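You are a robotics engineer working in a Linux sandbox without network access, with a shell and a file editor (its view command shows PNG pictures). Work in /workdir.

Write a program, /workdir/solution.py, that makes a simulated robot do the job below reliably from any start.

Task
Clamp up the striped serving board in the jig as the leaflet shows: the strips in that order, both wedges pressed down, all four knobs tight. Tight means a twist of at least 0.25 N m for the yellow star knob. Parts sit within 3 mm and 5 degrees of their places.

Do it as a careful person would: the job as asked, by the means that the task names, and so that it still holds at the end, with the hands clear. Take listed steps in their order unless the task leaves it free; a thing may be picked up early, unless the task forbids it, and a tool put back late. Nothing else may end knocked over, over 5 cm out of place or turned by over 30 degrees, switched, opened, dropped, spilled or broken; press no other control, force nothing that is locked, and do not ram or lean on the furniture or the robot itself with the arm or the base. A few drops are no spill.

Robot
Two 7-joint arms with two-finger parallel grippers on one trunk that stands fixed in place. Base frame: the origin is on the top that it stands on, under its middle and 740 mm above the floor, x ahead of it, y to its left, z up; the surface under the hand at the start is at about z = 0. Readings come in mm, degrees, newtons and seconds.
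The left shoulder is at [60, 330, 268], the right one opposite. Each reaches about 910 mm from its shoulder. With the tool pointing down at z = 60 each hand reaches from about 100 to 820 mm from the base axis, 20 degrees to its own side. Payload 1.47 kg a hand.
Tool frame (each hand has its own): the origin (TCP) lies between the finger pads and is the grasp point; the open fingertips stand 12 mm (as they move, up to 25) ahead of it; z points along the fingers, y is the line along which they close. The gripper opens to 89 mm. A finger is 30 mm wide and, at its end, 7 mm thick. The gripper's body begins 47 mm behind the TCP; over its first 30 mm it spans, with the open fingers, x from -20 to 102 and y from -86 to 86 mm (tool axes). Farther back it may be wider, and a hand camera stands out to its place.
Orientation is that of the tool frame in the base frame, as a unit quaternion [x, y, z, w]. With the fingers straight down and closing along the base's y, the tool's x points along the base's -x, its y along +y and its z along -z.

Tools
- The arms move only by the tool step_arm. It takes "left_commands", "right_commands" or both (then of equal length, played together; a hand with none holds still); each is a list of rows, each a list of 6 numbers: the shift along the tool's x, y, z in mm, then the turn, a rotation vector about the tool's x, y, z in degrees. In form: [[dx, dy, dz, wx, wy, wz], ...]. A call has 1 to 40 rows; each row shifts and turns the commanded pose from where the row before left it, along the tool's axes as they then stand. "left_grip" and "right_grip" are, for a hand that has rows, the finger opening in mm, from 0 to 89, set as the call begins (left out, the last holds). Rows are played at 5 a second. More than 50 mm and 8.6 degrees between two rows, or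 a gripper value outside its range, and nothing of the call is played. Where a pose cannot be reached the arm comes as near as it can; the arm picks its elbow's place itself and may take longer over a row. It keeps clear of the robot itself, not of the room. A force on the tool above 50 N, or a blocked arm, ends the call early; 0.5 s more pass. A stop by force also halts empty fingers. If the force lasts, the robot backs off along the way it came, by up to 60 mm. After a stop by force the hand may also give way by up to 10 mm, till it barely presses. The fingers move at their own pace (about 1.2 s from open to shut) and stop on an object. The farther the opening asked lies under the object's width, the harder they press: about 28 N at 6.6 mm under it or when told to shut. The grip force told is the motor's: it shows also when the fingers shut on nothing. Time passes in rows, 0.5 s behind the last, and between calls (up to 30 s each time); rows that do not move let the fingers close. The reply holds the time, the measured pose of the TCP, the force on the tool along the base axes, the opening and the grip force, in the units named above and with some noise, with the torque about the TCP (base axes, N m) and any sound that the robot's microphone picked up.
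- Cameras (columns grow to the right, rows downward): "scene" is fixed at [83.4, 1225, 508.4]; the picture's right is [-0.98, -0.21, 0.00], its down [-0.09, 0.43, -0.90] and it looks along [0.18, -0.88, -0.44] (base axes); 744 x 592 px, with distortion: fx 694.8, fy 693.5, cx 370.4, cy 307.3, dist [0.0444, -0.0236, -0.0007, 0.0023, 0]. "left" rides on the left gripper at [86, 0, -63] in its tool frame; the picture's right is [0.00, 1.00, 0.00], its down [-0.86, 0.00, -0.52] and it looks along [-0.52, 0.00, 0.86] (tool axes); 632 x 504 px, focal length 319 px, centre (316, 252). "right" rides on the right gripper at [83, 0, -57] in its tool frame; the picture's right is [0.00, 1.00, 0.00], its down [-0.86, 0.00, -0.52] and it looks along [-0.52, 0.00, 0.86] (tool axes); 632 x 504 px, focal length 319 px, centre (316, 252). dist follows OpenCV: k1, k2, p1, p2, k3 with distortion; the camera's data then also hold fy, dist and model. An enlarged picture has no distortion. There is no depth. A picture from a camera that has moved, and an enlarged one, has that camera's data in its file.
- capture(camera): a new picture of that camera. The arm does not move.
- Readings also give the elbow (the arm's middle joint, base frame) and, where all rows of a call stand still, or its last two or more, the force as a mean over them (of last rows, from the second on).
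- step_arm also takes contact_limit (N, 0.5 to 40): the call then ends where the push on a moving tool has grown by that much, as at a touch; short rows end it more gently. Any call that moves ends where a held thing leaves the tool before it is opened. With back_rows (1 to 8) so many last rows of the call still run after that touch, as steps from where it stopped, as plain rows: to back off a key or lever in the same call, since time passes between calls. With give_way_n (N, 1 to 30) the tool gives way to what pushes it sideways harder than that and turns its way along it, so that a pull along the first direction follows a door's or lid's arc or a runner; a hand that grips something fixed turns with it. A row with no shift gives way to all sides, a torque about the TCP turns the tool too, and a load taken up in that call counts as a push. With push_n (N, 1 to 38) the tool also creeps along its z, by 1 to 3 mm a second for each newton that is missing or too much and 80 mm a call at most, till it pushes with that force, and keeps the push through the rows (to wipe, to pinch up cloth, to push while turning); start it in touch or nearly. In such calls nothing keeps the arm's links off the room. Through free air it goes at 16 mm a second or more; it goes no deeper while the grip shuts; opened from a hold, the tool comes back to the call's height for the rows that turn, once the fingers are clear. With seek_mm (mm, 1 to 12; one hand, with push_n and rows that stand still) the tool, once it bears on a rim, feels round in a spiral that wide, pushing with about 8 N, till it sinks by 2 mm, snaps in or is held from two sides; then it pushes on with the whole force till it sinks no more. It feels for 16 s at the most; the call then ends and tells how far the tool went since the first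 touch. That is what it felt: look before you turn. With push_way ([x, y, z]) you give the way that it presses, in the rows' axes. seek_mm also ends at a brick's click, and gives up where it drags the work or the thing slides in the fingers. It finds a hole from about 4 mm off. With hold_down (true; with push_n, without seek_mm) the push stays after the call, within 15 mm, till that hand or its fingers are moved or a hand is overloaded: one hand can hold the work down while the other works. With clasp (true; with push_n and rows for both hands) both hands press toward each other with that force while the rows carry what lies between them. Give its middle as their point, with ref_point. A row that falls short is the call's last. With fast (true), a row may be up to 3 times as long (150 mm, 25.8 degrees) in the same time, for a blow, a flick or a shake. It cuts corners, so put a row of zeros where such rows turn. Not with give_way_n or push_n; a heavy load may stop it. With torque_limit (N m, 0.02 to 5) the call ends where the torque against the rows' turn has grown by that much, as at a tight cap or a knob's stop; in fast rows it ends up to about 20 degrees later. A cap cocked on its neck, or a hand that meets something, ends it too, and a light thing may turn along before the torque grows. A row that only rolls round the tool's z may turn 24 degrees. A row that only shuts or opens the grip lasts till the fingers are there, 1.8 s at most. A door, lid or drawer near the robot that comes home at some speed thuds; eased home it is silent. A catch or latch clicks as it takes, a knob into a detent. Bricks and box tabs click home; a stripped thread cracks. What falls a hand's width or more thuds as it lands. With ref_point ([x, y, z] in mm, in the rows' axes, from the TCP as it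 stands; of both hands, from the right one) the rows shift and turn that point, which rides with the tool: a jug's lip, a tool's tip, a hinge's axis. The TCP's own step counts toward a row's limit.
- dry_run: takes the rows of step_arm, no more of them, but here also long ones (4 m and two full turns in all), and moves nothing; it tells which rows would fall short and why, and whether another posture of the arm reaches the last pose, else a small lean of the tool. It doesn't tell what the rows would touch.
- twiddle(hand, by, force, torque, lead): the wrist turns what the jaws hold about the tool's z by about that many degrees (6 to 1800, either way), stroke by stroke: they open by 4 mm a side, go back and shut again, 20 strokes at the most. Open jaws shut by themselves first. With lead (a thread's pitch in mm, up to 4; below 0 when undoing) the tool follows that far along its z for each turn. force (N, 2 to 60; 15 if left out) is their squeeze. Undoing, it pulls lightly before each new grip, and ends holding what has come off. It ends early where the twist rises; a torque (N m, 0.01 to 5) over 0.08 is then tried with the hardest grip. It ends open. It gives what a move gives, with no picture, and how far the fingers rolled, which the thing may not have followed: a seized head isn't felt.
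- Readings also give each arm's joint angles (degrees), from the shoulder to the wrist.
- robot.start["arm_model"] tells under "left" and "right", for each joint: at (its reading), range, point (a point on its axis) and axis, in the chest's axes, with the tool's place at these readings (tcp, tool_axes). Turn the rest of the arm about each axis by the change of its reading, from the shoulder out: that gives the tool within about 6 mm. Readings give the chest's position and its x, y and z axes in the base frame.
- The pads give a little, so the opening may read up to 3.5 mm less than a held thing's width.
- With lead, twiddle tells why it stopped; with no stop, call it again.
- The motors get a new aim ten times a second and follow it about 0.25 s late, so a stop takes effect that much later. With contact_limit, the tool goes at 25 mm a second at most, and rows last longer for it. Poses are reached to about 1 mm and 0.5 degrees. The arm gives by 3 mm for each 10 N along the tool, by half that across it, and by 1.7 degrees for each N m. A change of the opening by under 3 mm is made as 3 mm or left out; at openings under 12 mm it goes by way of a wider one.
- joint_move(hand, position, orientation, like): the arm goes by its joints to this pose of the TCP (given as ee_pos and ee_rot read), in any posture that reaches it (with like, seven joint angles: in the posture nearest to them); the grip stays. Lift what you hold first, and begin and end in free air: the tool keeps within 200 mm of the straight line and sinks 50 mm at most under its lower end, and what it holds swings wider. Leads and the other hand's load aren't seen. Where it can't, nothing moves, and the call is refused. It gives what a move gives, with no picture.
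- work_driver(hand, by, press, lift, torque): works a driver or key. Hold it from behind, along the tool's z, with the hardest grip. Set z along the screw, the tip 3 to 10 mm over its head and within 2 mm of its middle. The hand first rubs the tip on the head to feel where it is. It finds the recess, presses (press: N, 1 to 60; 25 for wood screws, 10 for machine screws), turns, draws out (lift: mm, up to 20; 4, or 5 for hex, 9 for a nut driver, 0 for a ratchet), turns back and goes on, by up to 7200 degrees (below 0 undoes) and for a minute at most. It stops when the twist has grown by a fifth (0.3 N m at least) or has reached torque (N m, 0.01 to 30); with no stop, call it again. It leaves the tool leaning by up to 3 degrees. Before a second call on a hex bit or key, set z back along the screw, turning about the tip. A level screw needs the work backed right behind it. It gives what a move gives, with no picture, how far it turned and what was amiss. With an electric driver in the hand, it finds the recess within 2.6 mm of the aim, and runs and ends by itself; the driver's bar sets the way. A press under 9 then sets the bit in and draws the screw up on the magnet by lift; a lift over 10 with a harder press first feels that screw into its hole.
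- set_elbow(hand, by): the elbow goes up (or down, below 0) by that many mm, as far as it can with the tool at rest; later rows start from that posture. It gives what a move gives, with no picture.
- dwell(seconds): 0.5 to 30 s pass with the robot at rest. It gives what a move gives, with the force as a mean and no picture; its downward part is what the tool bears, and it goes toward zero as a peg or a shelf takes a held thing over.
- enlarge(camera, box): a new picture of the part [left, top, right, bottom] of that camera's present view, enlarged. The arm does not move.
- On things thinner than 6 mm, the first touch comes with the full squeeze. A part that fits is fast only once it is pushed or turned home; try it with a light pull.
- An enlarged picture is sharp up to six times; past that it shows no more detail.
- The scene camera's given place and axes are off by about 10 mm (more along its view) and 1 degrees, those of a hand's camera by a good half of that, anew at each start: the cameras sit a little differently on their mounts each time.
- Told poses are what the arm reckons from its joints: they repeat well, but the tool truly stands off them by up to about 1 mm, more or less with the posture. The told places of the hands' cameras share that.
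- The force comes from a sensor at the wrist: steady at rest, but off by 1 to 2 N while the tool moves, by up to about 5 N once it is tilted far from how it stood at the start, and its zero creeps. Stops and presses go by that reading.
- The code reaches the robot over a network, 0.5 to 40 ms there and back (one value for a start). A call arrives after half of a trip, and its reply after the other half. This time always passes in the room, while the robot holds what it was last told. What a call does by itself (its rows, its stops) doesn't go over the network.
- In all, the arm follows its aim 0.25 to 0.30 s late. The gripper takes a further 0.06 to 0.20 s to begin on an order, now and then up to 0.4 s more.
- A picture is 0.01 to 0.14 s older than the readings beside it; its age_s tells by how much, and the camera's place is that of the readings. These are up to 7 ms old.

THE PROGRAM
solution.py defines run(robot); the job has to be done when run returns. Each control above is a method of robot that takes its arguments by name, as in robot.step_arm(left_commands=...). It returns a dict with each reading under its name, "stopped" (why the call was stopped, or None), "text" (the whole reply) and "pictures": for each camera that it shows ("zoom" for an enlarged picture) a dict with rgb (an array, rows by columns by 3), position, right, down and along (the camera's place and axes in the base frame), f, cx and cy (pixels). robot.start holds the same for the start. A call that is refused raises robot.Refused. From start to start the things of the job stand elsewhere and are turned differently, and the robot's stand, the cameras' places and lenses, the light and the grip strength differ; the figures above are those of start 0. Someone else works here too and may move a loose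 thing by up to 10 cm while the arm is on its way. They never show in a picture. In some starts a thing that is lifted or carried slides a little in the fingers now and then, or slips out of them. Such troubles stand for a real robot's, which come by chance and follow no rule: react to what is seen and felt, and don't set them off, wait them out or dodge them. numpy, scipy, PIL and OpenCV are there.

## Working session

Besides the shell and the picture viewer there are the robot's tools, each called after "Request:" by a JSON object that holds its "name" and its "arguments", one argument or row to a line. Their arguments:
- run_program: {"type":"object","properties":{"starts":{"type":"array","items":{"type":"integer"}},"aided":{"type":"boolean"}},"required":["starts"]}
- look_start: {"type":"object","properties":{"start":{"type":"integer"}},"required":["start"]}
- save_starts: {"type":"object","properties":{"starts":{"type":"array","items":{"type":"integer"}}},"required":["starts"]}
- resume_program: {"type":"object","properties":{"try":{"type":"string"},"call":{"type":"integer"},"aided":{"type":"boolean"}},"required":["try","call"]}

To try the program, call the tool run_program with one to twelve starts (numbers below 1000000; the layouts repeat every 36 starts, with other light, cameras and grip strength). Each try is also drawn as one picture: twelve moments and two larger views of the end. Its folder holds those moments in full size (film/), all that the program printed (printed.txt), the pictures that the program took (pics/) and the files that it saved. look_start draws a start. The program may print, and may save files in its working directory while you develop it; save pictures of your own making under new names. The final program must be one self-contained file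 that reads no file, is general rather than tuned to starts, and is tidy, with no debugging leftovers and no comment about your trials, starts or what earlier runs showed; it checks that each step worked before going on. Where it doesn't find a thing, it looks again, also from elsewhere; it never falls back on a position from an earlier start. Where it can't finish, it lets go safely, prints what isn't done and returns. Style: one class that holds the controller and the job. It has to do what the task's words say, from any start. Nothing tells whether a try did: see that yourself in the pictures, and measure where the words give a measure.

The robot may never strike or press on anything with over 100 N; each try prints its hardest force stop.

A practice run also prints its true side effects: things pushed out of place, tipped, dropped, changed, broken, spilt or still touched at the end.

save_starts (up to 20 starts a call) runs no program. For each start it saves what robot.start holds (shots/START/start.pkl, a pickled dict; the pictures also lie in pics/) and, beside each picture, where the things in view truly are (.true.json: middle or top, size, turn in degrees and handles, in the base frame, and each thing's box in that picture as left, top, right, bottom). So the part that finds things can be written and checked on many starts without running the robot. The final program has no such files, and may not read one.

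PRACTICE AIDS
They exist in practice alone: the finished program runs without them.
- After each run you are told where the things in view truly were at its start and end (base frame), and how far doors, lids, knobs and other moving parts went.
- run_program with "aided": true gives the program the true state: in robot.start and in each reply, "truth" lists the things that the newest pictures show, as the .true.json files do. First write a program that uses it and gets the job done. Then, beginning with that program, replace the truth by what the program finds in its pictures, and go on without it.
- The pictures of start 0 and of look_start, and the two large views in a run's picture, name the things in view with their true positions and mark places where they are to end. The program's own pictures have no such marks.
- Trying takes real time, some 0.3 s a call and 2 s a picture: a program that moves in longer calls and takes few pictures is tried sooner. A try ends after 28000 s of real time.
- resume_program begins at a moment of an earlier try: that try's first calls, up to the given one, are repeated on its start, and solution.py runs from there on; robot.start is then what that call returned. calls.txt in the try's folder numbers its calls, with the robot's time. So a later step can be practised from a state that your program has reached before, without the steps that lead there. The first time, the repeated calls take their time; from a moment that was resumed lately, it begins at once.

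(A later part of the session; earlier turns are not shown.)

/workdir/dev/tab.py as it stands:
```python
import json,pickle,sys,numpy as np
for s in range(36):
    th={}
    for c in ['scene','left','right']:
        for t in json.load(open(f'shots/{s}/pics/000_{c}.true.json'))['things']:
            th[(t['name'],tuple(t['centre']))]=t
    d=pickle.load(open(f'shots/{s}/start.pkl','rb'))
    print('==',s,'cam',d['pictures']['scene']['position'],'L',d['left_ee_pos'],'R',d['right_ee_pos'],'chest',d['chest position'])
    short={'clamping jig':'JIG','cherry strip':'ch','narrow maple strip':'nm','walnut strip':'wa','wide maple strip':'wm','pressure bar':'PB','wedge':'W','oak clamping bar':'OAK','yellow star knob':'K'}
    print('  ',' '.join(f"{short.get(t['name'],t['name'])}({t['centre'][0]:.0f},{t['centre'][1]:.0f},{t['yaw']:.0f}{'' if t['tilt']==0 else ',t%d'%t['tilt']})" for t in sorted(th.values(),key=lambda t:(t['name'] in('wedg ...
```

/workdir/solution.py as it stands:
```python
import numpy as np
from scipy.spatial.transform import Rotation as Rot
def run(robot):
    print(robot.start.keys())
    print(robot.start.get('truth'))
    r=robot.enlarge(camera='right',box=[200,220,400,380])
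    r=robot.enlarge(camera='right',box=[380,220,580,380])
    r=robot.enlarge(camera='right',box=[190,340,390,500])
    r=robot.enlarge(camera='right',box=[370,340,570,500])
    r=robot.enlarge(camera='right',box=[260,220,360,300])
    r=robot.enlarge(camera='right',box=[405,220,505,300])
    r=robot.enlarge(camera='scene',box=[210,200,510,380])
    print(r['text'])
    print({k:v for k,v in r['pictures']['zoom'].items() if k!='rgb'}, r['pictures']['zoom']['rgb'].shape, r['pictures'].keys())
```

```bash
cd /workdir; ls -R runs/004_start0; cat runs/004_start0/calls.txt; python3 -c "
from PIL import Image
import glob
fs=sorted(glob.glob('runs/004_start0/pics/*zoom*.png'))
ims=[Image.open(f) for f in fs]
print([i.size for i in ims])
W=Image.new('RGB',(1264,1010))
W.paste(ims[3].rotate(180),(0,0));W.paste(ims[2].rotate(180),(632,0));W.paste(ims[1].rotate(180),(0,505));W.paste(ims[0].rotate(180),(632,505));W.save('pics/leaf.png')
W=Image.new('RGB',(1264,505))
W.paste(ims[4].rotate(180),(0,0));W.paste(ims[5].rotate(180),(632,0));W.save('pics/leaf2.png')
"
```

```text
runs/004_start0:
calls.txt
film
film.png
pics
printed.txt
solution.py

runs/004_start0/film:
00_0s.png
01_0s.png
02_0s.png
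03_0s.png
04_0s.png
05_0s.png
06_0s.png
07_0s.png
08_0s.png
09_0s.png
10_0s.png
11_0s.png

runs/004_start0/pics:
000_left.json
000_left.png
000_right.json
000_right.png
000_scene.json
000_scene.png
001_zoom.json
001_zoom.png
002_zoom.json
002_zoom.png
003_zoom.json
003_zoom.png
004_zoom.json
004_zoom.png
005_zoom.json
005_zoom.png
006_zoom.json
006_zoom.png
007_zoom.json
007_zoom.png
1 0.1 s enlarge
2 0.1 s enlarge
3 0.1 s enlarge
4 0.1 s enlarge
5 0.1 s enlarge
6 0.1 s enlarge
7 0.1 s enlarge
[(632, 504), (632, 504), (632, 504), (632, 504), (632, 504), (632, 504), (744, 590)]
```

View /workdir/pics/leaf.png

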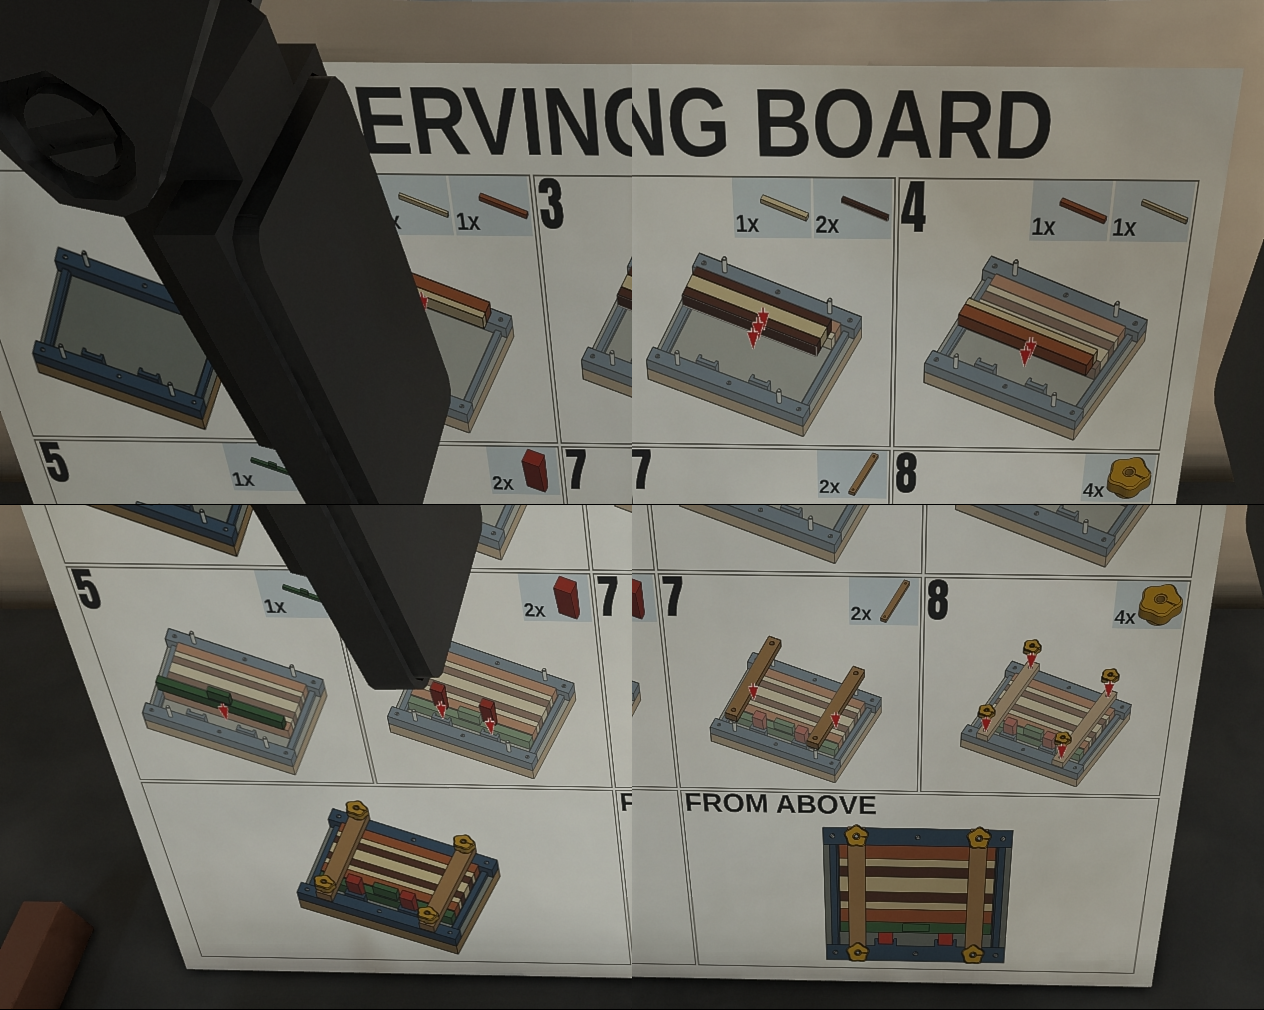

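View /workdir/pics/leaf2.png

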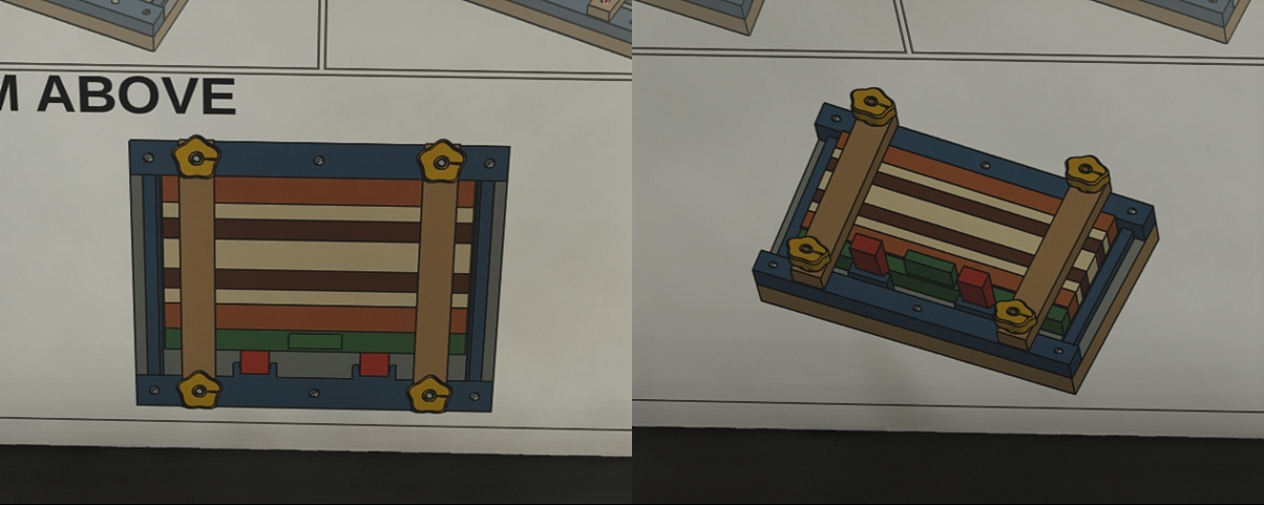

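```bash
cd /workdir; python3 -c "
from PIL import Image, ImageDraw
for k in range(3):
    W=Image.new('RGB',(4*496,3*395))
    for i in range(12):
        s=k*12+i
        im=Image.open(f'shots/{s}/pics/000_scene.png').convert('RGB').resize((496,395),Image.LANCZOS)
        ImageDraw.Draw(im).text((5,5),str(s),fill=(255,0,255))
        W.paste(im,((i%4)*496,(i//4)*395))
    W.save(f'pics/scenes{k}.jpg',quality=90)
"
```

```text
(no output)
```

View /workdir/pics/scenes0.jpg

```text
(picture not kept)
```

View /workdir/pics/scenes1.jpg

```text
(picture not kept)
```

View /workdir/pics/scenes2.jpg

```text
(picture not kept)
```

```bash
cd /workdir
python3 - <<'E'
import json,pickle,numpy as np
seen={}
for s in range(36):
    d=pickle.load(open(f'shots/{s}/start.pkl','rb'))
    for c in ['scene','left','right']:
        for t in json.load(open(f'shots/{s}/pics/000_{c}.true.json'))['things']:
            seen.setdefault(t['name'],set()).add((tuple(t['size']),t['tilt'],tuple(t['foot_top_z']),t['centre'][2], tuple(k for k in t if k not in('name','centre','size','yaw','tilt','foot_top_z','box'))))
            if t['name'] in('serving board leaflet','wedge stand'): print(s,t)
    p=d['pictures']
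    def mount(h):
        from scipy.spatial.transform import Rotation as R
        Rm=R.from_quat(d[h+'_ee_rot']).as_matrix()
        return np.round(Rm.T@(p[h]['position']-d[h+'_ee_pos']),1), np.round(Rm.T@p[h]['along'],3), p[h]['f'],p[h]['cx'],p[h]['cy'],p[h]['rgb'].shape,p[h].get('dist')
    print(s,mount('left'),mount('right'))
for k,v in seen.items(): print(k,v)
E
```

```text
0 (array([ 85. ,   1.1, -63.3]), array([-0.517, -0.   ,  0.856]), 319.2, 316.0, 252.0, (504, 632, 3), None) (array([ 82.8,  -0.7, -57.3]), array([-0.517, -0.001,  0.856]), 319.2, 316.0, 252.0, (504, 632, 3), None)
1 (array([ 85. ,  -0.8, -63.4]), array([-0.517, -0.002,  0.856]), 319.2, 316.0, 252.0, (504, 632, 3), None) (array([ 86.5,   0. , -62.9]), array([-0.517, -0.001,  0.856]), 319.2, 316.0, 252.0, (504, 632, 3), None)
2 (array([ 84.1,  -0.8, -63.7]), array([-0.516, -0.001,  0.856]), 319.2, 316.0, 252.0, (504, 632, 3), None) (array([ 86.7,  -0.2, -62.8]), array([-0.517,  0.   ,  0.856]), 319.2, 316.0, 252.0, (504, 632, 3), None)
3 (array([ 85.5,   1.6, -63.4]), array([-0.518, -0.002,  0.855]), 319.2, 316.0, 252.0, (504, 632, 3), None) (array([ 86.1,  -0.2, -63.2]), array([-0.517, -0.002,  0.856]), 319.2, 316.0, 252.0, (504, 632, 3), None)
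4 (array([ 86.9,  -1.1, -63.3]), array([-0.517, -0.001,  0.856]), 319.2, 316.0, 252.0, (504, 632, 3), None) (array([ 86.2,   0.6, -62.9]), array([-0.516, -0.001,  0.856]), 319.2, 316.0, 252.0, (504, 632, 3), None)
5 {'name': 'serving board leaflet', 'centre': [712.0, 196.0, 133.0], 'size': [420.0, 193.0, 265.0], 'yaw': -89.0, 'tilt': 0, 'foot_top_z': [0.0, 265.0], 'box': [94, 88, 322, 317]}
5 {'name': 'serving board leaflet', 'centre': [712.0, 196.0, 133.0], 'size': [420.0, 193.0, 265.0], 'yaw': -89.0, 'tilt': 0, 'foot_top_z': [0.0, 265.0], 'box': [0, 308, 285, 504]}
5 {'name': 'serving board leaflet', 'centre': [712.0, 196.0, 133.0], 'size': [420.0, 193.0, 265.0], 'yaw': -89.0, 'tilt': 0, 'foot_top_z': [0.0, 265.0], 'box': [288, 251, 632, 504]}
5 (array([ 87.6,  -0.4, -63.4]), array([-0.517,  0.001,  0.856]), 319.2, 316.0, 252.0, (504, 632, 3), None) (array([ 85.8,   0.4, -63. ]), array([-0.518,  0.003,  0.855]), 319.2, 316.0, 252.0, (504, 632, 3), None)
6 (array([ 85.6,   1.5, -63.4]), array([-0.516, -0.001,  0.856]), 319.2, 316.0, 252.0, (504, 632, 3), None) (array([ 86.1,  -0.7, -63. ]), array([-0.517, -0.   ,  0.856]), 319.2, 316.0, 252.0, (504, 632, 3), None)
7 (array([ 85. ,   0.8, -63. ]), array([-0.516,  0.002,  0.856]), 319.2, 316.0, 252.0, (504, 632, 3), None) (array([ 86.3,  -0.6, -63.2]), array([-0.515,  0.001,  0.857]), 319.2, 316.0, 252.0, (504, 632, 3), None)
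8 (array([ 84.9,  -1.9, -63.8]), array([-0.517, -0.001,  0.856]), 319.2, 316.0, 252.0, (504, 632, 3), None) (array([ 86.9,   0. , -62.7]), array([-0.517, -0.002,  0.856]), 319.2, 316.0, 252.0, (504, 632, 3), None)
9 (array([ 88.2,   0.7, -63.4]), array([-0.518,  0.001,  0.856]), 319.2, 316.0, 252.0, (504, 632, 3), None) (array([ 85.6,   0.6, -63.1]), array([-0.517, -0.001,  0.856]), 319.2, 316.0, 252.0, (504, 632, 3), None)
10 (array([ 88.2,  -0.5, -63.7]), array([-0.516, -0.001,  0.856]), 319.2, 316.0, 252.0, (504, 632, 3), None) (array([ 85.6,   0.7, -63. ]), array([-0.517,  0.   ,  0.856]), 319.2, 316.0, 252.0, (504, 632, 3), None)
11 (array([ 85.9,   2.7, -63.7]), array([-0.517,  0.   ,  0.856]), 319.2, 316.0, 252.0, (504, 632, 3), None) (array([ 85.7,  -0.6, -62.8]), array([-0.518,  0.   ,  0.856]), 319.2, 316.0, 252.0, (504, 632, 3), None)
12 (array([ 87.7,   0.6, -63.5]), array([-0.518,  0.002,  0.856]), 319.2, 316.0, 252.0, (504, 632, 3), None) (array([ 85.4,   0.2, -63. ]), array([-0.517,  0.   ,  0.856]), 319.2, 316.0, 252.0, (504, 632, 3), None)
13 (array([ 87.5,  -0.9, -63.7]), array([-0.516, -0.001,  0.856]), 319.2, 316.0, 252.0, (504, 632, 3), None) (array([ 87.4,   0.6, -62. ]), array([-0.516,  0.   ,  0.857]), 319.2, 316.0, 252.0, (504, 632, 3), None)
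14 (array([ 88. ,  -0.9, -63.5]), array([-0.517, -0.001,  0.856]), 319.2, 316.0, 252.0, (504, 632, 3), None) (array([ 86.1,   0.7, -62.8]), array([-0.516,  0.   ,  0.857]), 319.2, 316.0, 252.0, (504, 632, 3), None)
15 (array([ 84.8,   1.1, -63.5]), array([-0.517,  0.   ,  0.856]), 319.2, 316.0, 252.0, (504, 632, 3), None) (array([ 86.4,  -0.5, -62.8]), array([-0.518,  0.   ,  0.855]), 319.2, 316.0, 252.0, (504, 632, 3), None)
16 (array([ 85.4,  -2.3, -63.4]), array([-0.517, -0.001,  0.856]), 319.2, 316.0, 252.0, (504, 632, 3), None) (array([ 86.8,   0.2, -63.1]), array([-0.517,  0.001,  0.856]), 319.2, 316.0, 252.0, (504, 632, 3), None)
17 (array([ 84.8,   0.1, -63.5]), array([-0.517,  0.001,  0.856]), 319.2, 316.0, 252.0, (504, 632, 3), None) (array([ 86.8,  -0.3, -62.9]), array([-0.518,  0.001,  0.855]), 319.2, 316.0, 252.0, (504, 632, 3), None)
18 (array([ 87.9,  -1.6, -63.4]), array([-0.518,  0.   ,  0.855]), 319.2, 316.0, 252.0, (504, 632, 3), None) (array([ 86.3,   0.6, -62.9]), array([-0.518, -0.   ,  0.856]), 319.2, 316.0, 252.0, (504, 632, 3), None)
19 (array([ 87.4,  -1.4, -63.5]), array([-0.516,  0.002,  0.856]), 319.2, 316.0, 252.0, (504, 632, 3), None) (array([ 86.2,   0.5, -62.7]), array([-0.516,  0.002,  0.856]), 319.2, 316.0, 252.0, (504, 632, 3), None)
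20 (array([ 85.3,  -1.7, -63.3]), array([-0.518, -0.001,  0.855]), 319.2, 316.0, 252.0, (504, 632, 3), None) (array([ 86.7,   0.1, -62.8]), array([-0.519, -0.001,  0.855]), 319.2, 316.0, 252.0, (504, 632, 3), None)
21 {'name': 'wedge stand', 'centre': [210.0, 125.0, 15.0], 'size': [100.0, 44.0, 30.0], 'yaw': -90.0, 'tilt': 0, 'foot_top_z': [0.0, 30.0], 'box': [529, 276, 576, 323]}
21 {'name': 'wedge stand', 'centre': [210.0, 125.0, 15.0], 'size': [100.0, 44.0, 30.0], 'yaw': -90.0, 'tilt': 0, 'foot_top_z': [0.0, 30.0]}
21 {'name': 'wedge stand', 'centre': [210.0, 125.0, 15.0], 'size': [100.0, 44.0, 30.0], 'yaw': -90.0, 'tilt': 0, 'foot_top_z': [0.0, 30.0]}
21 (array([ 87.5,  -1. , -63.1]), array([-0.518, -0.002,  0.855]), 319.2, 316.0, 252.0, (504, 632, 3), None) (array([ 86. ,   0.6, -62.8]), array([-0.518, -0.002,  0.856]), 319.2, 316.0, 252.0, (504, 632, 3), None)
22 (array([ 87.5,   0.9, -63.4]), array([-0.515, -0.   ,  0.857]), 319.2, 316.0, 252.0, (504, 632, 3), None) (array([ 86. ,   0.1, -62.8]), array([-0.516, -0.   ,  0.857]), 319.2, 316.0, 252.0, (504, 632, 3), None)
23 (array([ 85.2,  -1.8, -63.6]), array([-0.518,  0.   ,  0.855]), 319.2, 316.0, 252.0, (504, 632, 3), None) (array([ 86.8,   0.4, -63. ]), array([-0.519,  0.   ,  0.855]), 319.2, 316.0, 252.0, (504, 632, 3), None)
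24 (array([ 85.2,  -1.1, -63.6]), array([-0.516,  0.002,  0.857]), 319.2, 316.0, 252.0, (504, 632, 3), None) (array([ 86.7,   0.3, -63. ]), array([-0.517,  0.001,  0.856]), 319.2, 316.0, 252.0, (504, 632, 3), None)
25 (array([ 87. ,   2.1, -63.5]), array([-0.515, -0.001,  0.857]), 319.2, 316.0, 252.0, (504, 632, 3), None) (array([ 85.3,  -0.4, -62.8]), array([-0.515, -0.001,  0.857]), 319.2, 316.0, 252.0, (504, 632, 3), None)
26 (array([ 86.7,   1.4, -63.2]), array([-0.519,  0.001,  0.855]), 319.2, 316.0, 252.0, (504, 632, 3), None) (array([ 85.7,  -0.1, -62.9]), array([-0.518,  0.   ,  0.856]), 319.2, 316.0, 252.0, (504, 632, 3), None)
27 (array([ 87.8,   1.2, -63.6]), array([-0.517,  0.002,  0.856]), 319.2, 316.0, 252.0, (504, 632, 3), None) (array([ 85.5,   0. , -62.8]), array([-0.518,  0.001,  0.855]), 319.2, 316.0, 252.0, (504, 632, 3), None)
28 (array([ 87.1,   1.7, -63.5]), array([-0.517,  0.001,  0.856]), 319.2, 316.0, 252.0, (504, 632, 3), None) (array([ 85.3,  -0.2, -63.2]), array([-0.516, -0.   ,  0.857]), 319.2, 316.0, 252.0, (504, 632, 3), None)
29 (array([ 84.4,  -1.2, -63.6]), array([-0.517, -0.001,  0.856]), 319.2, 316.0, 252.0, (504, 632, 3), None) (array([ 86.9,  -0.3, -63. ]), array([-0.517, -0.001,  0.856]), 319.2, 316.0, 252.0, (504, 632, 3), None)
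30 (array([ 86. ,   2.2, -63.6]), array([-0.517, -0.002,  0.856]), 319.2, 316.0, 252.0, (504, 632, 3), None) (array([ 86.1,  -0.9, -63.3]), array([-0.517, -0.   ,  0.856]), 319.2, 316.0, 252.0, (504, 632, 3), None)
31 (array([ 86.5,   2. , -63.3]), array([-0.517, -0.   ,  0.856]), 319.2, 316.0, 252.0, (504, 632, 3), None) (array([ 85.6,  -0.3, -63. ]), array([-0.517,  0.001,  0.856]), 319.2, 316.0, 252.0, (504, 632, 3), None)
32 (array([ 84. ,  -0.3, -62.6]), array([-0.516, -0.001,  0.857]), 319.2, 316.0, 252.0, (504, 632, 3), None) (array([ 87.3,  -0.4, -62.8]), array([-0.517, -0.001,  0.856]), 319.2, 316.0, 252.0, (504, 632, 3), None)
33 {'name': 'serving board leaflet', 'centre': [711.0, -38.0, 133.0], 'size': [420.0, 193.0, 265.0], 'yaw': -91.0, 'tilt': 0, 'foot_top_z': [0.0, 265.0], 'box': [170, 58, 380, 227]}
33 {'name': 'serving board leaflet', 'centre': [711.0, -38.0, 133.0], 'size': [420.0, 193.0, 265.0], 'yaw': -91.0, 'tilt': 0, 'foot_top_z': [0.0, 265.0], 'box': [35, 274, 472, 504]}
33 {'name': 'serving board leaflet', 'centre': [711.0, -38.0, 133.0], 'size': [420.0, 193.0, 265.0], 'yaw': -91.0, 'tilt': 0, 'foot_top_z': [0.0, 265.0], 'box': [377, 273, 632, 504]}
33 (array([ 84.2,   0.2, -63.5]), array([-0.517,  0.002,  0.856]), 319.2, 316.0, 252.0, (504, 632, 3), None) (array([ 86.9,  -0.6, -63.2]), array([-0.518,  0.001,  0.856]), 319.2, 316.0, 252.0, (504, 632, 3), None)
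34 (array([ 83.9,  -0.2, -63.6]), array([-0.517, -0.   ,  0.856]), 319.2, 316.0, 252.0, (504, 632, 3), None) (array([ 86.5,  -0.5, -63.1]), array([-0.517, -0.001,  0.856]), 319.2, 316.0, 252.0, (504, 632, 3), None)
35 (array([ 84.4,  -0.9, -63.7]), array([-0.515, -0.   ,  0.857]), 319.2, 316.0, 252.0, (504, 632, 3), None) (array([ 87. ,  -0.2, -63.1]), array([-0.516,  0.   ,  0.857]), 319.2, 316.0, 252.0, (504, 632, 3), None)
clamping jig {((300.0, 246.0, 79.0), 0, (0.0, 79.0), 40.0, ())}
cherry strip {((250.0, 24.0, 25.0), 0, (0.0, 25.0), 13.0, ())}
narrow maple strip {((250.0, 14.0, 25.0), 0, (0.0, 25.0), 13.0, ())}
walnut strip {((250.0, 18.0, 25.0), 0, (0.0, 25.0), 13.0, ())}
wide maple strip {((250.0, 28.0, 25.0), 0, (0.0, 25.0), 13.0, ())}
pressure bar {((250.0, 20.0, 44.0), 0, (0.0, 44.0), 22.0, ())}
wedge {((24.0, 23.0, 60.0), 82, (-8.0, 22.0), 7.0, ()), ((24.0, 23.0, 60.0), 0, (0.0, 60.0), 30.0, ())}
oak clamping bar {((28.0, 248.0, 18.0), 0, (0.0, 18.0), 9.0, ())}
yellow star knob {((38.0, 36.0, 22.0), 0, (0.0, 22.0), 11.0, ())}
serving board leaflet {((420.0, 193.0, 265.0), 0, (0.0, 265.0), 133.0, ())}
wedge stand {((100.0, 44.0, 30.0), 0, (0.0, 30.0), 15.0, ())}
```

```bash
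cd /workdir; cat > dev/xlib.py <<'E'
import numpy as np, pickle, time
from scipy.spatial.transform import Rotation as Rot
def down(yaw, tilt=0):
    """tool x heading = yaw (deg), z down; tilt>0 swings the fingers toward tool +x (camera looks straight down at 31)"""
    c,s=np.cos(np.radians(yaw)),np.sin(np.radians(yaw))
    R=np.array([[c,s,0],[s,-c,0],[0,0,-1.]]).T
    return R@Rot.from_euler('y',tilt,degrees=True).as_matrix()
class X:
    def __init__(s,robot):
        s.r=robot; s.last=robot.start; s.n=0; s.log=[]
    def pose(s,h):
        return np.array(s.last[h+'_ee_pos']), Rot.from_quat(s.last[h+'_ee_rot']).as_matrix()
    def call(s,name,**k):
        t=time.time()
        r=getattr(s.r,name)(**k)
        if 'left_ee_pos' in r: s.last=r
        s.dt=time.time()-t
        return r
    def rows(s,h,p,R,step=45,ang=8):
        p0,R0=s.pose(h)
        rv=Rot.from_matrix(R0.T@R).as_rotvec(degrees=True)
        n=max(1,int(np.ceil(max(np.linalg.norm(p-p0)/step,np.linalg.norm(rv)/ang))))
        rows=[];Rc=R0
        for i in range(n):
            rows.append([*map(float,Rc.T@(p-p0)/n),*map(float,rv/n)])
            Rc=Rc@Rot.from_rotvec(rv/n,degrees=True).as_matrix()
        return rows
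    def go(s,h,p,R,step=45,ang=8,hold=2,grip=None,**k):
        p=np.array(p,float)
        rows=s.rows(h,p,R,step,ang)+[[0]*6]*hold
        if grip is not None:k[h+'_grip']=grip
        while rows:
            r=s.call('step_arm',**{h+'_commands':rows[:40]},**k); rows=rows[40:]
            if r['stopped']:break
        q,Q=s.pose(h)
        print('go',h,np.round(p,1),'err',np.round(q-p,1),np.round(Rot.from_matrix(Q@R.T).as_rotvec(degrees=True),2),'stop',r['stopped'],'t',r['time_s'],'q',r[h+'_joint angles'],'F',r[h+'_contact_force'],'T',r[h+'_torque'],'o',r[h+'_opening'],r[h+'_grasp_force'],'dt %.1f'%s.dt)
        return r
    def shot(s,h,tag,box=None):
        r=s.call('capture',camera=h) if box is None else s.call('enlarge',camera=h,box=box)
        pic=dict(r['pictures'][h if box is None else 'zoom'])
        if h!='scene':
            p,R=s.pose(h)
            print('  shot',tag,'mount',np.round(R.T@(pic['position']-p),1),np.round(R.T@pic['along'],4),np.round(R.T@pic['right'],4),'dt %.1f'%s.dt)
            pic['tcp']=p;pic['R']=R;pic['hand']=h;pic['q']=s.last[h+'_joint angles']
        pic['truth']=r.get('truth')
        pickle.dump(pic,open(f'v_{tag}.pkl','wb'))
        return pic
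    def look(s,h,tag,target,yaw,dist,tilt=31.1):
        R=down(yaw,tilt)
        cam=np.array(target,float)-dist*(R@np.array([-.517,0,.856]))
        s.go(h,cam-R@np.array([86,0,-63.]),R)
        return s.shot(h,tag)
E
cat dev/xlib.py - > solution.py <<'E'
def run(robot):
    x=X(robot)
    r=x.go('right',[400,-250,350],down(180))
    print(r['text']); print(r.keys(), type(r['pictures']), list(r['pictures'].keys()))
    print(robot.dry_run(left_commands=[[0,-300,0,0,0,0]]))
    r=x.go('left',[400,400,300],down(90))
    x.look('left','a',[387,200,30],90,330)
    x.look('left','b',[387,200,30],0,330)
    x.look('left','c',[387,200,30],0,330,0)
    x.look('left','d',[300,150,30],0,200,10)
    x.look('left','e',[300,250,30],0,180,31)
    x.look('left','f',[300,250,30],60,180,0)
    x.look('left','g',[490,290,30],90,180,0)
    x.look('left','h',[170,90,0],0,300,20)
    x.look('left','i',[212,339,10],0,170,31)
    x.look('left','j',[163,21,10],0,170,0)
    print(x.last['text'])
E
```

```text
(no output)
```

Request:
{"name": "run_program", "arguments": {
  "starts": [0],
  "aided": true
}}

```text
start 0: the program ran to its end; ended at 29 s after 23 calls; force stops 0; side effects: none; picture: runs/005_start0/film.png
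truly, at the start (base frame, mm): clamping jig middle [387.0, 200.0, 40.0], turned -90.0 degrees; cherry strip middle [368.0, 503.0, 13.0], turned 4.0 degrees; narrow maple strip middle [416.0, 10.0, 13.0], turned -1.0 degrees; walnut strip middle [483.0, 406.0, 13.0], turned 0.0 degrees; wide maple strip middle [432.0, 579.0, 13.0], turned -9.0 degrees; walnut strip middle [274.0, 700.0, 13.0], turned -20.0 degrees; narrow maple strip middle [357.0, 449.0, 13.0], turned 0.0 degrees; cherry strip middle [412.0, -58.0, 13.0], turned -2.0 degrees; pressure bar middle [389.0, -115.0, 22.0], turned 5.0 degrees; wedge middle [163.0, 21.0, 7.0], turned 20.0 degrees; oak clamping bar middle [347.0, -175.0, 9.0], turned 89.0 degrees; wedge middle [104.0, -1.0, 7.0], turned -24.0 degrees; oak clamping bar middle [449.0, -289.0, 9.0], turned -112.0 degrees; yellow star knob middle [140.0, 117.0, 11.0], turned 166.0 degrees; yellow star knob middle [212.0, 339.0, 11.0], turned -106.0 degrees; yellow star knob middle [215.0, -39.0, 11.0], turned 39.0 degrees
truly, at the end (base frame, mm): clamping jig middle [387.0, 200.0, 40.0], turned -90.0 degrees; cherry strip middle [368.0, 503.0, 13.0], turned 4.0 degrees; narrow maple strip middle [416.0, 10.0, 13.0], turned -1.0 degrees; walnut strip middle [483.0, 406.0, 13.0], turned 0.0 degrees; wide maple strip middle [432.0, 579.0, 13.0], turned -9.0 degrees; walnut strip middle [274.0, 700.0, 13.0], turned -20.0 degrees; narrow maple strip middle [357.0, 449.0, 13.0], turned 0.0 degrees; cherry strip middle [412.0, -58.0, 13.0], turned -2.0 degrees; pressure bar middle [389.0, -115.0, 22.0], turned 5.0 degrees; wedge middle [163.0, 21.0, 7.0], turned 20.0 degrees; oak clamping bar middle [347.0, -175.0, 9.0], turned 89.0 degrees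; wedge middle [104.0, -1.0, 7.0], turned -24.0 degrees; oak clamping bar middle [449.0, -289.0, 9.0], turned -112.0 degrees; yellow star knob middle [140.0, 117.0, 11.0], turned 166.0 degrees; yellow star knob middle [212.0, 339.0, 11.0], turned -106.0 degrees; yellow star knob middle [87.0, 217.0, 11.0], turned -177.0 degrees
81.3, -79.5, 93.0, 84.5] F [0.3, 0.1, 0.0] T [-0.01, 0.04, 0.0] o 88.8 0.0 dt 1.2
  shot e mount [ 87.5  -0.8 -63.1] [-5.165e-01 -8.000e-04  8.562e-01] [-1.9e-03  1.0e+00 -2.0e-04] dt 0.7
go left [303.5 256.1 121.1] err [-0.   0.6  1. ] [ 0.31 -0.08  0.  ] stop None t 20.3 q [86.8, -83.9, -64.7, 160.6, -64.3, 92.5, 129.4] F [0.1, 0.1, 0.1] T [-0.02, 0.01, 0.0] o 88.8 0.1 dt 1.3
  shot f mount [ 87.8   1.  -63. ] [-0.5178 -0.0009  0.8555] [-9.000e-04  9.999e-01  6.000e-04] dt 0.4
go left [490.  297.1 121.1] err [ 0.  -0.2 -0.2] [-0.   -0.16  0.16] stop None t 22.3 q [104.2, -74.3, -80.2, 128.0, -71.8, 87.7, 143.4] F [0.2, 0.2, 0.0] T [-0.03, 0.02, 0.0] o 88.8 0.1 dt 0.9
  shot g mount [ 87.1   1.4 -63.3] [-0.5176  0.0011  0.8557] [-0.      1.     -0.0013] dt 0.4
go left [168.6  90.  205.7] err [-0.2  0.4  1. ] [-0.04  0.08  0.23] stop None t 25.7 q [134.3, -63.1, -39.4, 156.5, -52.0, 92.0, 120.5] F [0.1, 0.2, 0.0] T [-0.01, 0.01, -0.01] o 88.8 0.1 dt 1.7
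  shot h mount [ 87.8  -1.  -62.6] [-5.177e-01 -4.000e-04  8.556e-01] [-1.7e-03  1.0e+00 -5.0e-04] dt 0.6
go left [171.1 339.   81.7] err [  -1.1 -119.8   60.3] [ 0.03  5.59 -0.11] stop None t 27.3 q [137.9, -116.0, -32.4, 181.1, -54.7, 132.4, 125.6] F [-0.1, 0.0, 0.1] T [0.0, 0.01, -0.01] o 88.8 0.0 dt 0.9
  shot i mount [ 87.3  -1.  -62.7] [-5.177e-01  1.000e-04  8.555e-01] [-1.e-04  1.e+00 -3.e-04] dt 0.4
go left [164.9  21.   92.5] err [ 0.9  0.6 -0.8] [ 0.23 -0.34  0.23] stop None t 29.2 q [158.2, -95.0, -75.4, 148.8, -80.2, 102.2, 127.5] F [0.0, 0.4, 0.0] T [-0.06, 0.01, 0.0] o 88.8 0.0 dt 1.1
  shot j mount [ 87.2  -0.9 -63.3] [-0.5159  0.0009  0.8567] [-7.0e-04  1.0e+00 -1.4e-03] dt 0.4
time_s: 29.2
left_ee_pos: [165.8, 21.6, 91.7]
left_ee_rot: [1.0, 0.002, 0.003, -0.002]
left_contact_force: [0.0, 0.4, 0.0]
left_mean force: [0.17, -0.53, -0.09]
left_torque: [-0.06, 0.01, 0.0]
left_opening: 88.8
left_grasp_force: 0.0
left_joint angles: [158.2, -95.0, -75.4, 148.8, -80.2, 102.2, 127.5]
left_elbow: [351.0, 392.0, 256.0]
right_ee_pos: [400.3, -249.8, 349.8]
right_ee_rot: [0.0, 1.0, 0.0, 0.0]
right_contact_force: [-0.1, -0.3, -0.1]
right_mean force: [-0.11, -0.28, 0.01]
right_torque: [0.04, -0.02, 0.0]
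right_opening: 88.8
right_grasp_force: 0.0
right_joint angles: [25.0, -25.1, -9.0, 120.8, -3.8, 84.1, -162.8]
right_elbow: [-7.0, -370.1, 555.0]
left joints allow a turn about the tool's z of: [300.0, -50.0]
chest position: [-0.1, 0.1, 268.0]
chest axes: [[1.0, 0.0, 0.0], [0.0, 1.0, 0.0], [0.0, 0.0, 1.0]]
```

```bash
cd /workdir; cut -c1-700 runs/005_start0/printed.txt | head -60; ls runs/005_start0 runs/005_start0/pics | tr '\n' ' '
cat > dev/mont.py <<'E'
import sys,pickle
from PIL import Image, ImageDraw
def mont(files,out,cols=3,scale=1.0):
    ims=[]
    for f in files:
        im=Image.fromarray(pickle.load(open(f,'rb'))['rgb']) if f.endswith('.pkl') else Image.open(f).convert('RGB')
        im=im.resize((int(632*scale),int(504*scale)),Image.LANCZOS)
        ImageDraw.Draw(im).text((4,4),f.split('/')[-1],fill=(255,0,255)); ims.append(im)
    w,h=ims[0].size
    W=Image.new('RGB',(w*min(cols,len(ims)),h*((len(ims)+cols-1)//cols)))
    for i,im in enumerate(ims): W.paste(im,((i%cols)*w,(i//cols)*h))
    W.save(out,quality=92)
if __name__=='__main__': mont(sys.argv[4:],sys.argv[1],int(sys.argv[2]),float(sys.argv[3]))
E
python3 dev/mont.py pics/m.jpg 3 1 runs/005_start0/v_[a-h].pkl runs/005_start0/v_j.pkl
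```

```text
go right [ 400. -250.  350.] err [ 0.1 -0.1 -0.3] [0. 0. 0.] stop None t 2.4 q [24.9, -25.2, -9.0, 120.9, -3.9, 84.1, -162.8] F [0.1, 0.2, -0.1] T [-0.02, 0.02, 0.0] o 88.8 0.1 dt 1.2
time_s: 2.4
left_ee_pos: [409.1, 522.2, 302.2]
left_ee_rot: [0.0, 1.0, 0.0, 0.0]
left_contact_force: [0.1, 0.0, 0.0]
left_mean force: [0.06, 0.11, -0.02]
left_torque: [0.01, 0.02, 0.0]
left_opening: 88.8
left_grasp_force: 0.0
left_joint angles: [-56.6, -17.4, 24.1, 120.8, 7.2, 75.2, 144.7]
left_elbow: [55.1, 283.1, 562.1]
right_ee_pos: [400.1, -250.1, 349.7]
right_ee_rot: [0.0, 1.0, 0.0, 0.0]
right_contact_force: [0.1, 0.2, -0.1]
right_mean force: [-0.14, -0.64, -0.24]
right_torque: [-0.02, 0.02, 0.0]
right_opening: 88.8
right_grasp_force: 0.1
right_joint angles: [24.9, -25.2, -9.0, 120.9, -3.9, 84.1, -162.8]
right_elbow: [-7.0, -370.1, 555.0]
right joints allow a turn about the tool's z of: [360.0, -80.0]
chest position: [-0.1, 0.1, 268.0]
chest axes: [[1.0, 0.0, 0.0], [0.0, 1.0, 0.0], [0.0, 0.0, 1.0]]
dict_keys(['stopped', 'text', 'time_s', 'left_ee_pos', 'left_ee_rot', 'left_contact_force', 'left_mean force', 'left_torque', 'left_opening', 'left_grasp_force', 'left_joint angles', 'left_elbow', 'right_ee_pos', 'right_ee_rot', 'right_contact_force', 'right_mean force', 'right_torque', 'right_opening', 'right_grasp_force', 'right_joint angles', 'right_elbow', "right joints allow a turn about the tool's z of", 'chest position', 'chest axes', 'truth', 'pictures']) <class 'dict'> []
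{'stopped': None, 'text': 'every row is in reach', 'every row is in reach': '', 'truth': [{'name': 'clamping jig', 'centre': [387.0, 200.0, 40.0], 'size': [300.0, 246.0, 79.0], 'yaw': -90.0, 'tilt': 0, 'foot_top_z': [0.0, 79.0]}, {'name': 'cherry strip', 'centre': [368.0, 503.0, 13.0], 'size': [250.0, 24.0, 25.0], 'yaw': 4.0, 'tilt': 0, 'foot_top_z': [0.0, 25.0]}, {'name': 'narrow maple strip', 'centre': [416.0, 10.0, 13.0], 'size': [250.0, 14.0, 25.0], 'yaw': -1.0, 'tilt': 0, 'foot_top_z': [0.0, 25.0]}, {'name': 'walnut strip', 'centre': [483.0, 406.0, 13.0], 'size': [250.0, 18.0, 25.0], 'yaw': 0.0, 'tilt': 0, 'foot_top_z': [0.0, 25.0]}, {'name': 'wide maple strip', 'centre': [432.0, 579.0,
go left [400. 400. 300.] err [-0.6  0.5 -0.2] [ 0.16 -0.    0.16] stop None t 5.8 q [-33.3, -27.3, 17.5, 129.7, 8.0, 76.6, 70.5] F [0.1, 0.2, 0.3] T [-0.02, 0.02, 0.0] o 88.8 0.1 dt 1.7
go left [387.  159.1 261.6] err [-1.  -0.2  1.1] [-0.26  0.02 -0.08] stop None t 7.9 q [-40.2, -24.7, 72.5, 119.2, -3.6, 83.9, 118.2] F [0.2, 0.1, 0.2] T [-0.01, 0.03, -0.01] o 88.8 0.0 dt 1.4
  shot a mount [ 86.6   1.4 -63.1] [-5.165e-01 -2.000e-04  8.563e-01] [-2.e-04  1.e+00  1.e-04] dt 0.5
go left [346.1 200.  261.6] err [ 0.6 -0.6 -0.9] [ 0.28 -0.11 -0.16] stop None t 11.3 q [18.7, -57.6, 14.1, 164.5, -4.1, 44.8, 31.3] F [0.1, 0.1, 0.0] T [-0.01, 0.0, -0.01] o 88.8 0.0 dt 1.6
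  shot b mount [ 87.5  -1.  -62.5] [-0.5171  0.001   0.8559] [-1.0e-04  1.0e+00 -1.3e-03] dt 0.6
go left [471.6 200.  249.5] err [0.9 0.8 0.5] [-0.23 -0.11  0.11] stop None t 13.0 q [14.2, -8.0, 3.0, 122.0, 0.6, 65.8, 17.0] F [0.0, 0.3, 0.0] T [-0.04, 0.0, -0.01] o 88.8 0.2 dt 0.9
  shot c mount [ 87.5  -0.9 -63.4] [-0.5173 -0.0019  0.8558] [-0.0012  1.      0.0015] dt 0.4
go left [298.3 150.  139.6] err [-0.7  0.8  0. ] [-0.01  0.24  0.11] stop None t 15.0 q [24.6, -35.1, 17.7, 164.9, 5.8, 41.5, 35.9] F [0.2, 0.0, 0.2] T [0.01, 0.03, 0.0] o 88.8 0.0 dt 0.9
  shot d mount [ 87.7  -0.7 -63.3] [-5.169e-01  1.000e-04  8.560e-01] [-0.0015  1.     -0.0011] dt 0.4
go left [259.1 250.  111.7] err [ 12.6 -32.8   8.9] [-0.3   6.76 -0.2 ] stop None t 17.6 q [85.4, -95.9, -55.4, 181.3, -79.5, 93.0, 84.5] F [0.3, 0.1, 0.0] T [-0.01, 0.04, 0.0] o 88.8 0.0 dt 1.2
  shot e mount [ 87.5  -0.8 -63.1] [-5.165e-01 -8.000e-04  8.562e-01] [-1.9e-03  1.0e+00 -2.0e-04] dt 0.7
go left [303.5 256.1 121.1] err [-0.   0.6  1. ] [ 0.31 -0.08  0.  ] stop None t 20.3 q [86.8, -83.9, -64.7, 160.6, -64.3, 92.5, 129.4] F [0.1, 0.1, 0.1] T [-0.02, 0.01, 0.0] o 88.8 0.1 dt 1.3
  shot f mount [ 87.8   1.  -63. ] [-0.5178 -0.0009  0.8555] [-9.000e-04  9.999e-01  6.000e-04] dt 0.4
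go left [490.  297.1 121.1] err [ 0.  -0.2 -0.2] [-0.   -0.16  0.16] stop None t 22.3 q [104.2, -74.3, -80.2, 128.0, -71.8, 87.7, 143.4] F [0.2, 0.2, 0.0] T [-0.03, 0.02, 0.0] o 88.8 0.1 dt 0.9
  shot g mount [ 87.1   1.4 -63.3] [-0.5176  0.0011  0.8557] [-0.      1.     -0.0013] dt 0.4
go left [168.6  90.  205.7] err [-0.2  0.4  1. ] [-0.04  0.08  0.23] stop None t 25.7 q [134.3, -63.1, -39.4, 156.5, -52.0, 92.0, 120.5] F [0.1, 0.2, 0.0] T [-0.01, 0.01, -0.01] o 88.8 0.1 dt 1.7
  shot h mount [ 87.8  -1.  -62.6] [-5.177e-01 -4.000e-04  8.556e-01] [-1.7e-03  1.0e+00 -5.0e-04] dt 0.6
go left [171.1 339.   81.7] err [  -1.1 -119.8   60.3] [ 0.03  5.59 -0.11] stop None t 27.3 q [137.9, -116.0, -32.4, 181.1, -54.7, 132.4, 125.6] F [-0.1, 0.0, 0.1] T [0.0, 0.01, -0.01] o 88.8 0.0 dt 0.9
  shot i mount [ 87.3  -1.  -62.7] [-5.177e-01  1.000e-04  8.555e-01] [-1.e-04  1.e+00 -3.e-04] dt 0.4
go left [164.9  21.   92.5] err [ 0.9  0.6 -0.8] [ 0.23 -0.34  0.23] stop None t 29.2 q [158.2, -95.0, -75.4, 148.8, -80.2, 102.2, 127.5] F [0.0, 0.4, 0.0] T [-0.06, 0.01, 0.0] o 88.8 0.0 dt 1.1
  shot j mount [ 87.2  -0.9 -63.3] [-0.5159  0.0009  0.8567] [-7.0e-04  1.0e+00 -1.4e-03] dt 0.4
time_s: 29.2
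left_ee_pos: [165.8, 21.6, 91.7]
left_ee_rot: [1.0, 0.002, 0.003, -0.002]
left_contact_force: [0.0, 0.4, 0.0]
left_mean force: [0.17, -0.53, -0.09]
left_torque: [-0.06, 0.01, 0.0]
left_opening: 88.8
left_grasp_force: 0.0
left_joint angles: [158.2, -95.0, -75.4, 148.8, -80.2, 102.2, 127.5]
left_elbow: [351.0, 392.0, 256.0]
right_ee_pos: [400.3, -249.8, 349.8]
right_ee_rot: [0.0, 1.0, 0.0, 0.0]
right_contact_force: [-0.1, -0.3, -0.1]
right_mean force: [-0.11, -0.28, 0.01]
runs/005_start0: calls.txt film film.png pics printed.txt solution.py v_a.pkl v_b.pkl v_c.pkl v_d.pkl v_e.pkl v_f.pkl v_g.pkl v_h.pkl v_i.pkl v_j.pkl  runs/005_start0/pics: 000_left.json 000_left.png 000_right.json 000_right.png 000_scene.json 000_scene.png 006_left.json 006_left.png 009_left.json 009_left.png 011_left.json 011_left.png 013_left.json 013_left.png 016_left.json 016_left.png 018_left.json 018_left.png 020_left.json 020_left.png 023_left.json 023_left.png 025_left.json 025_left.png 027_left.json 027_left.png 
```

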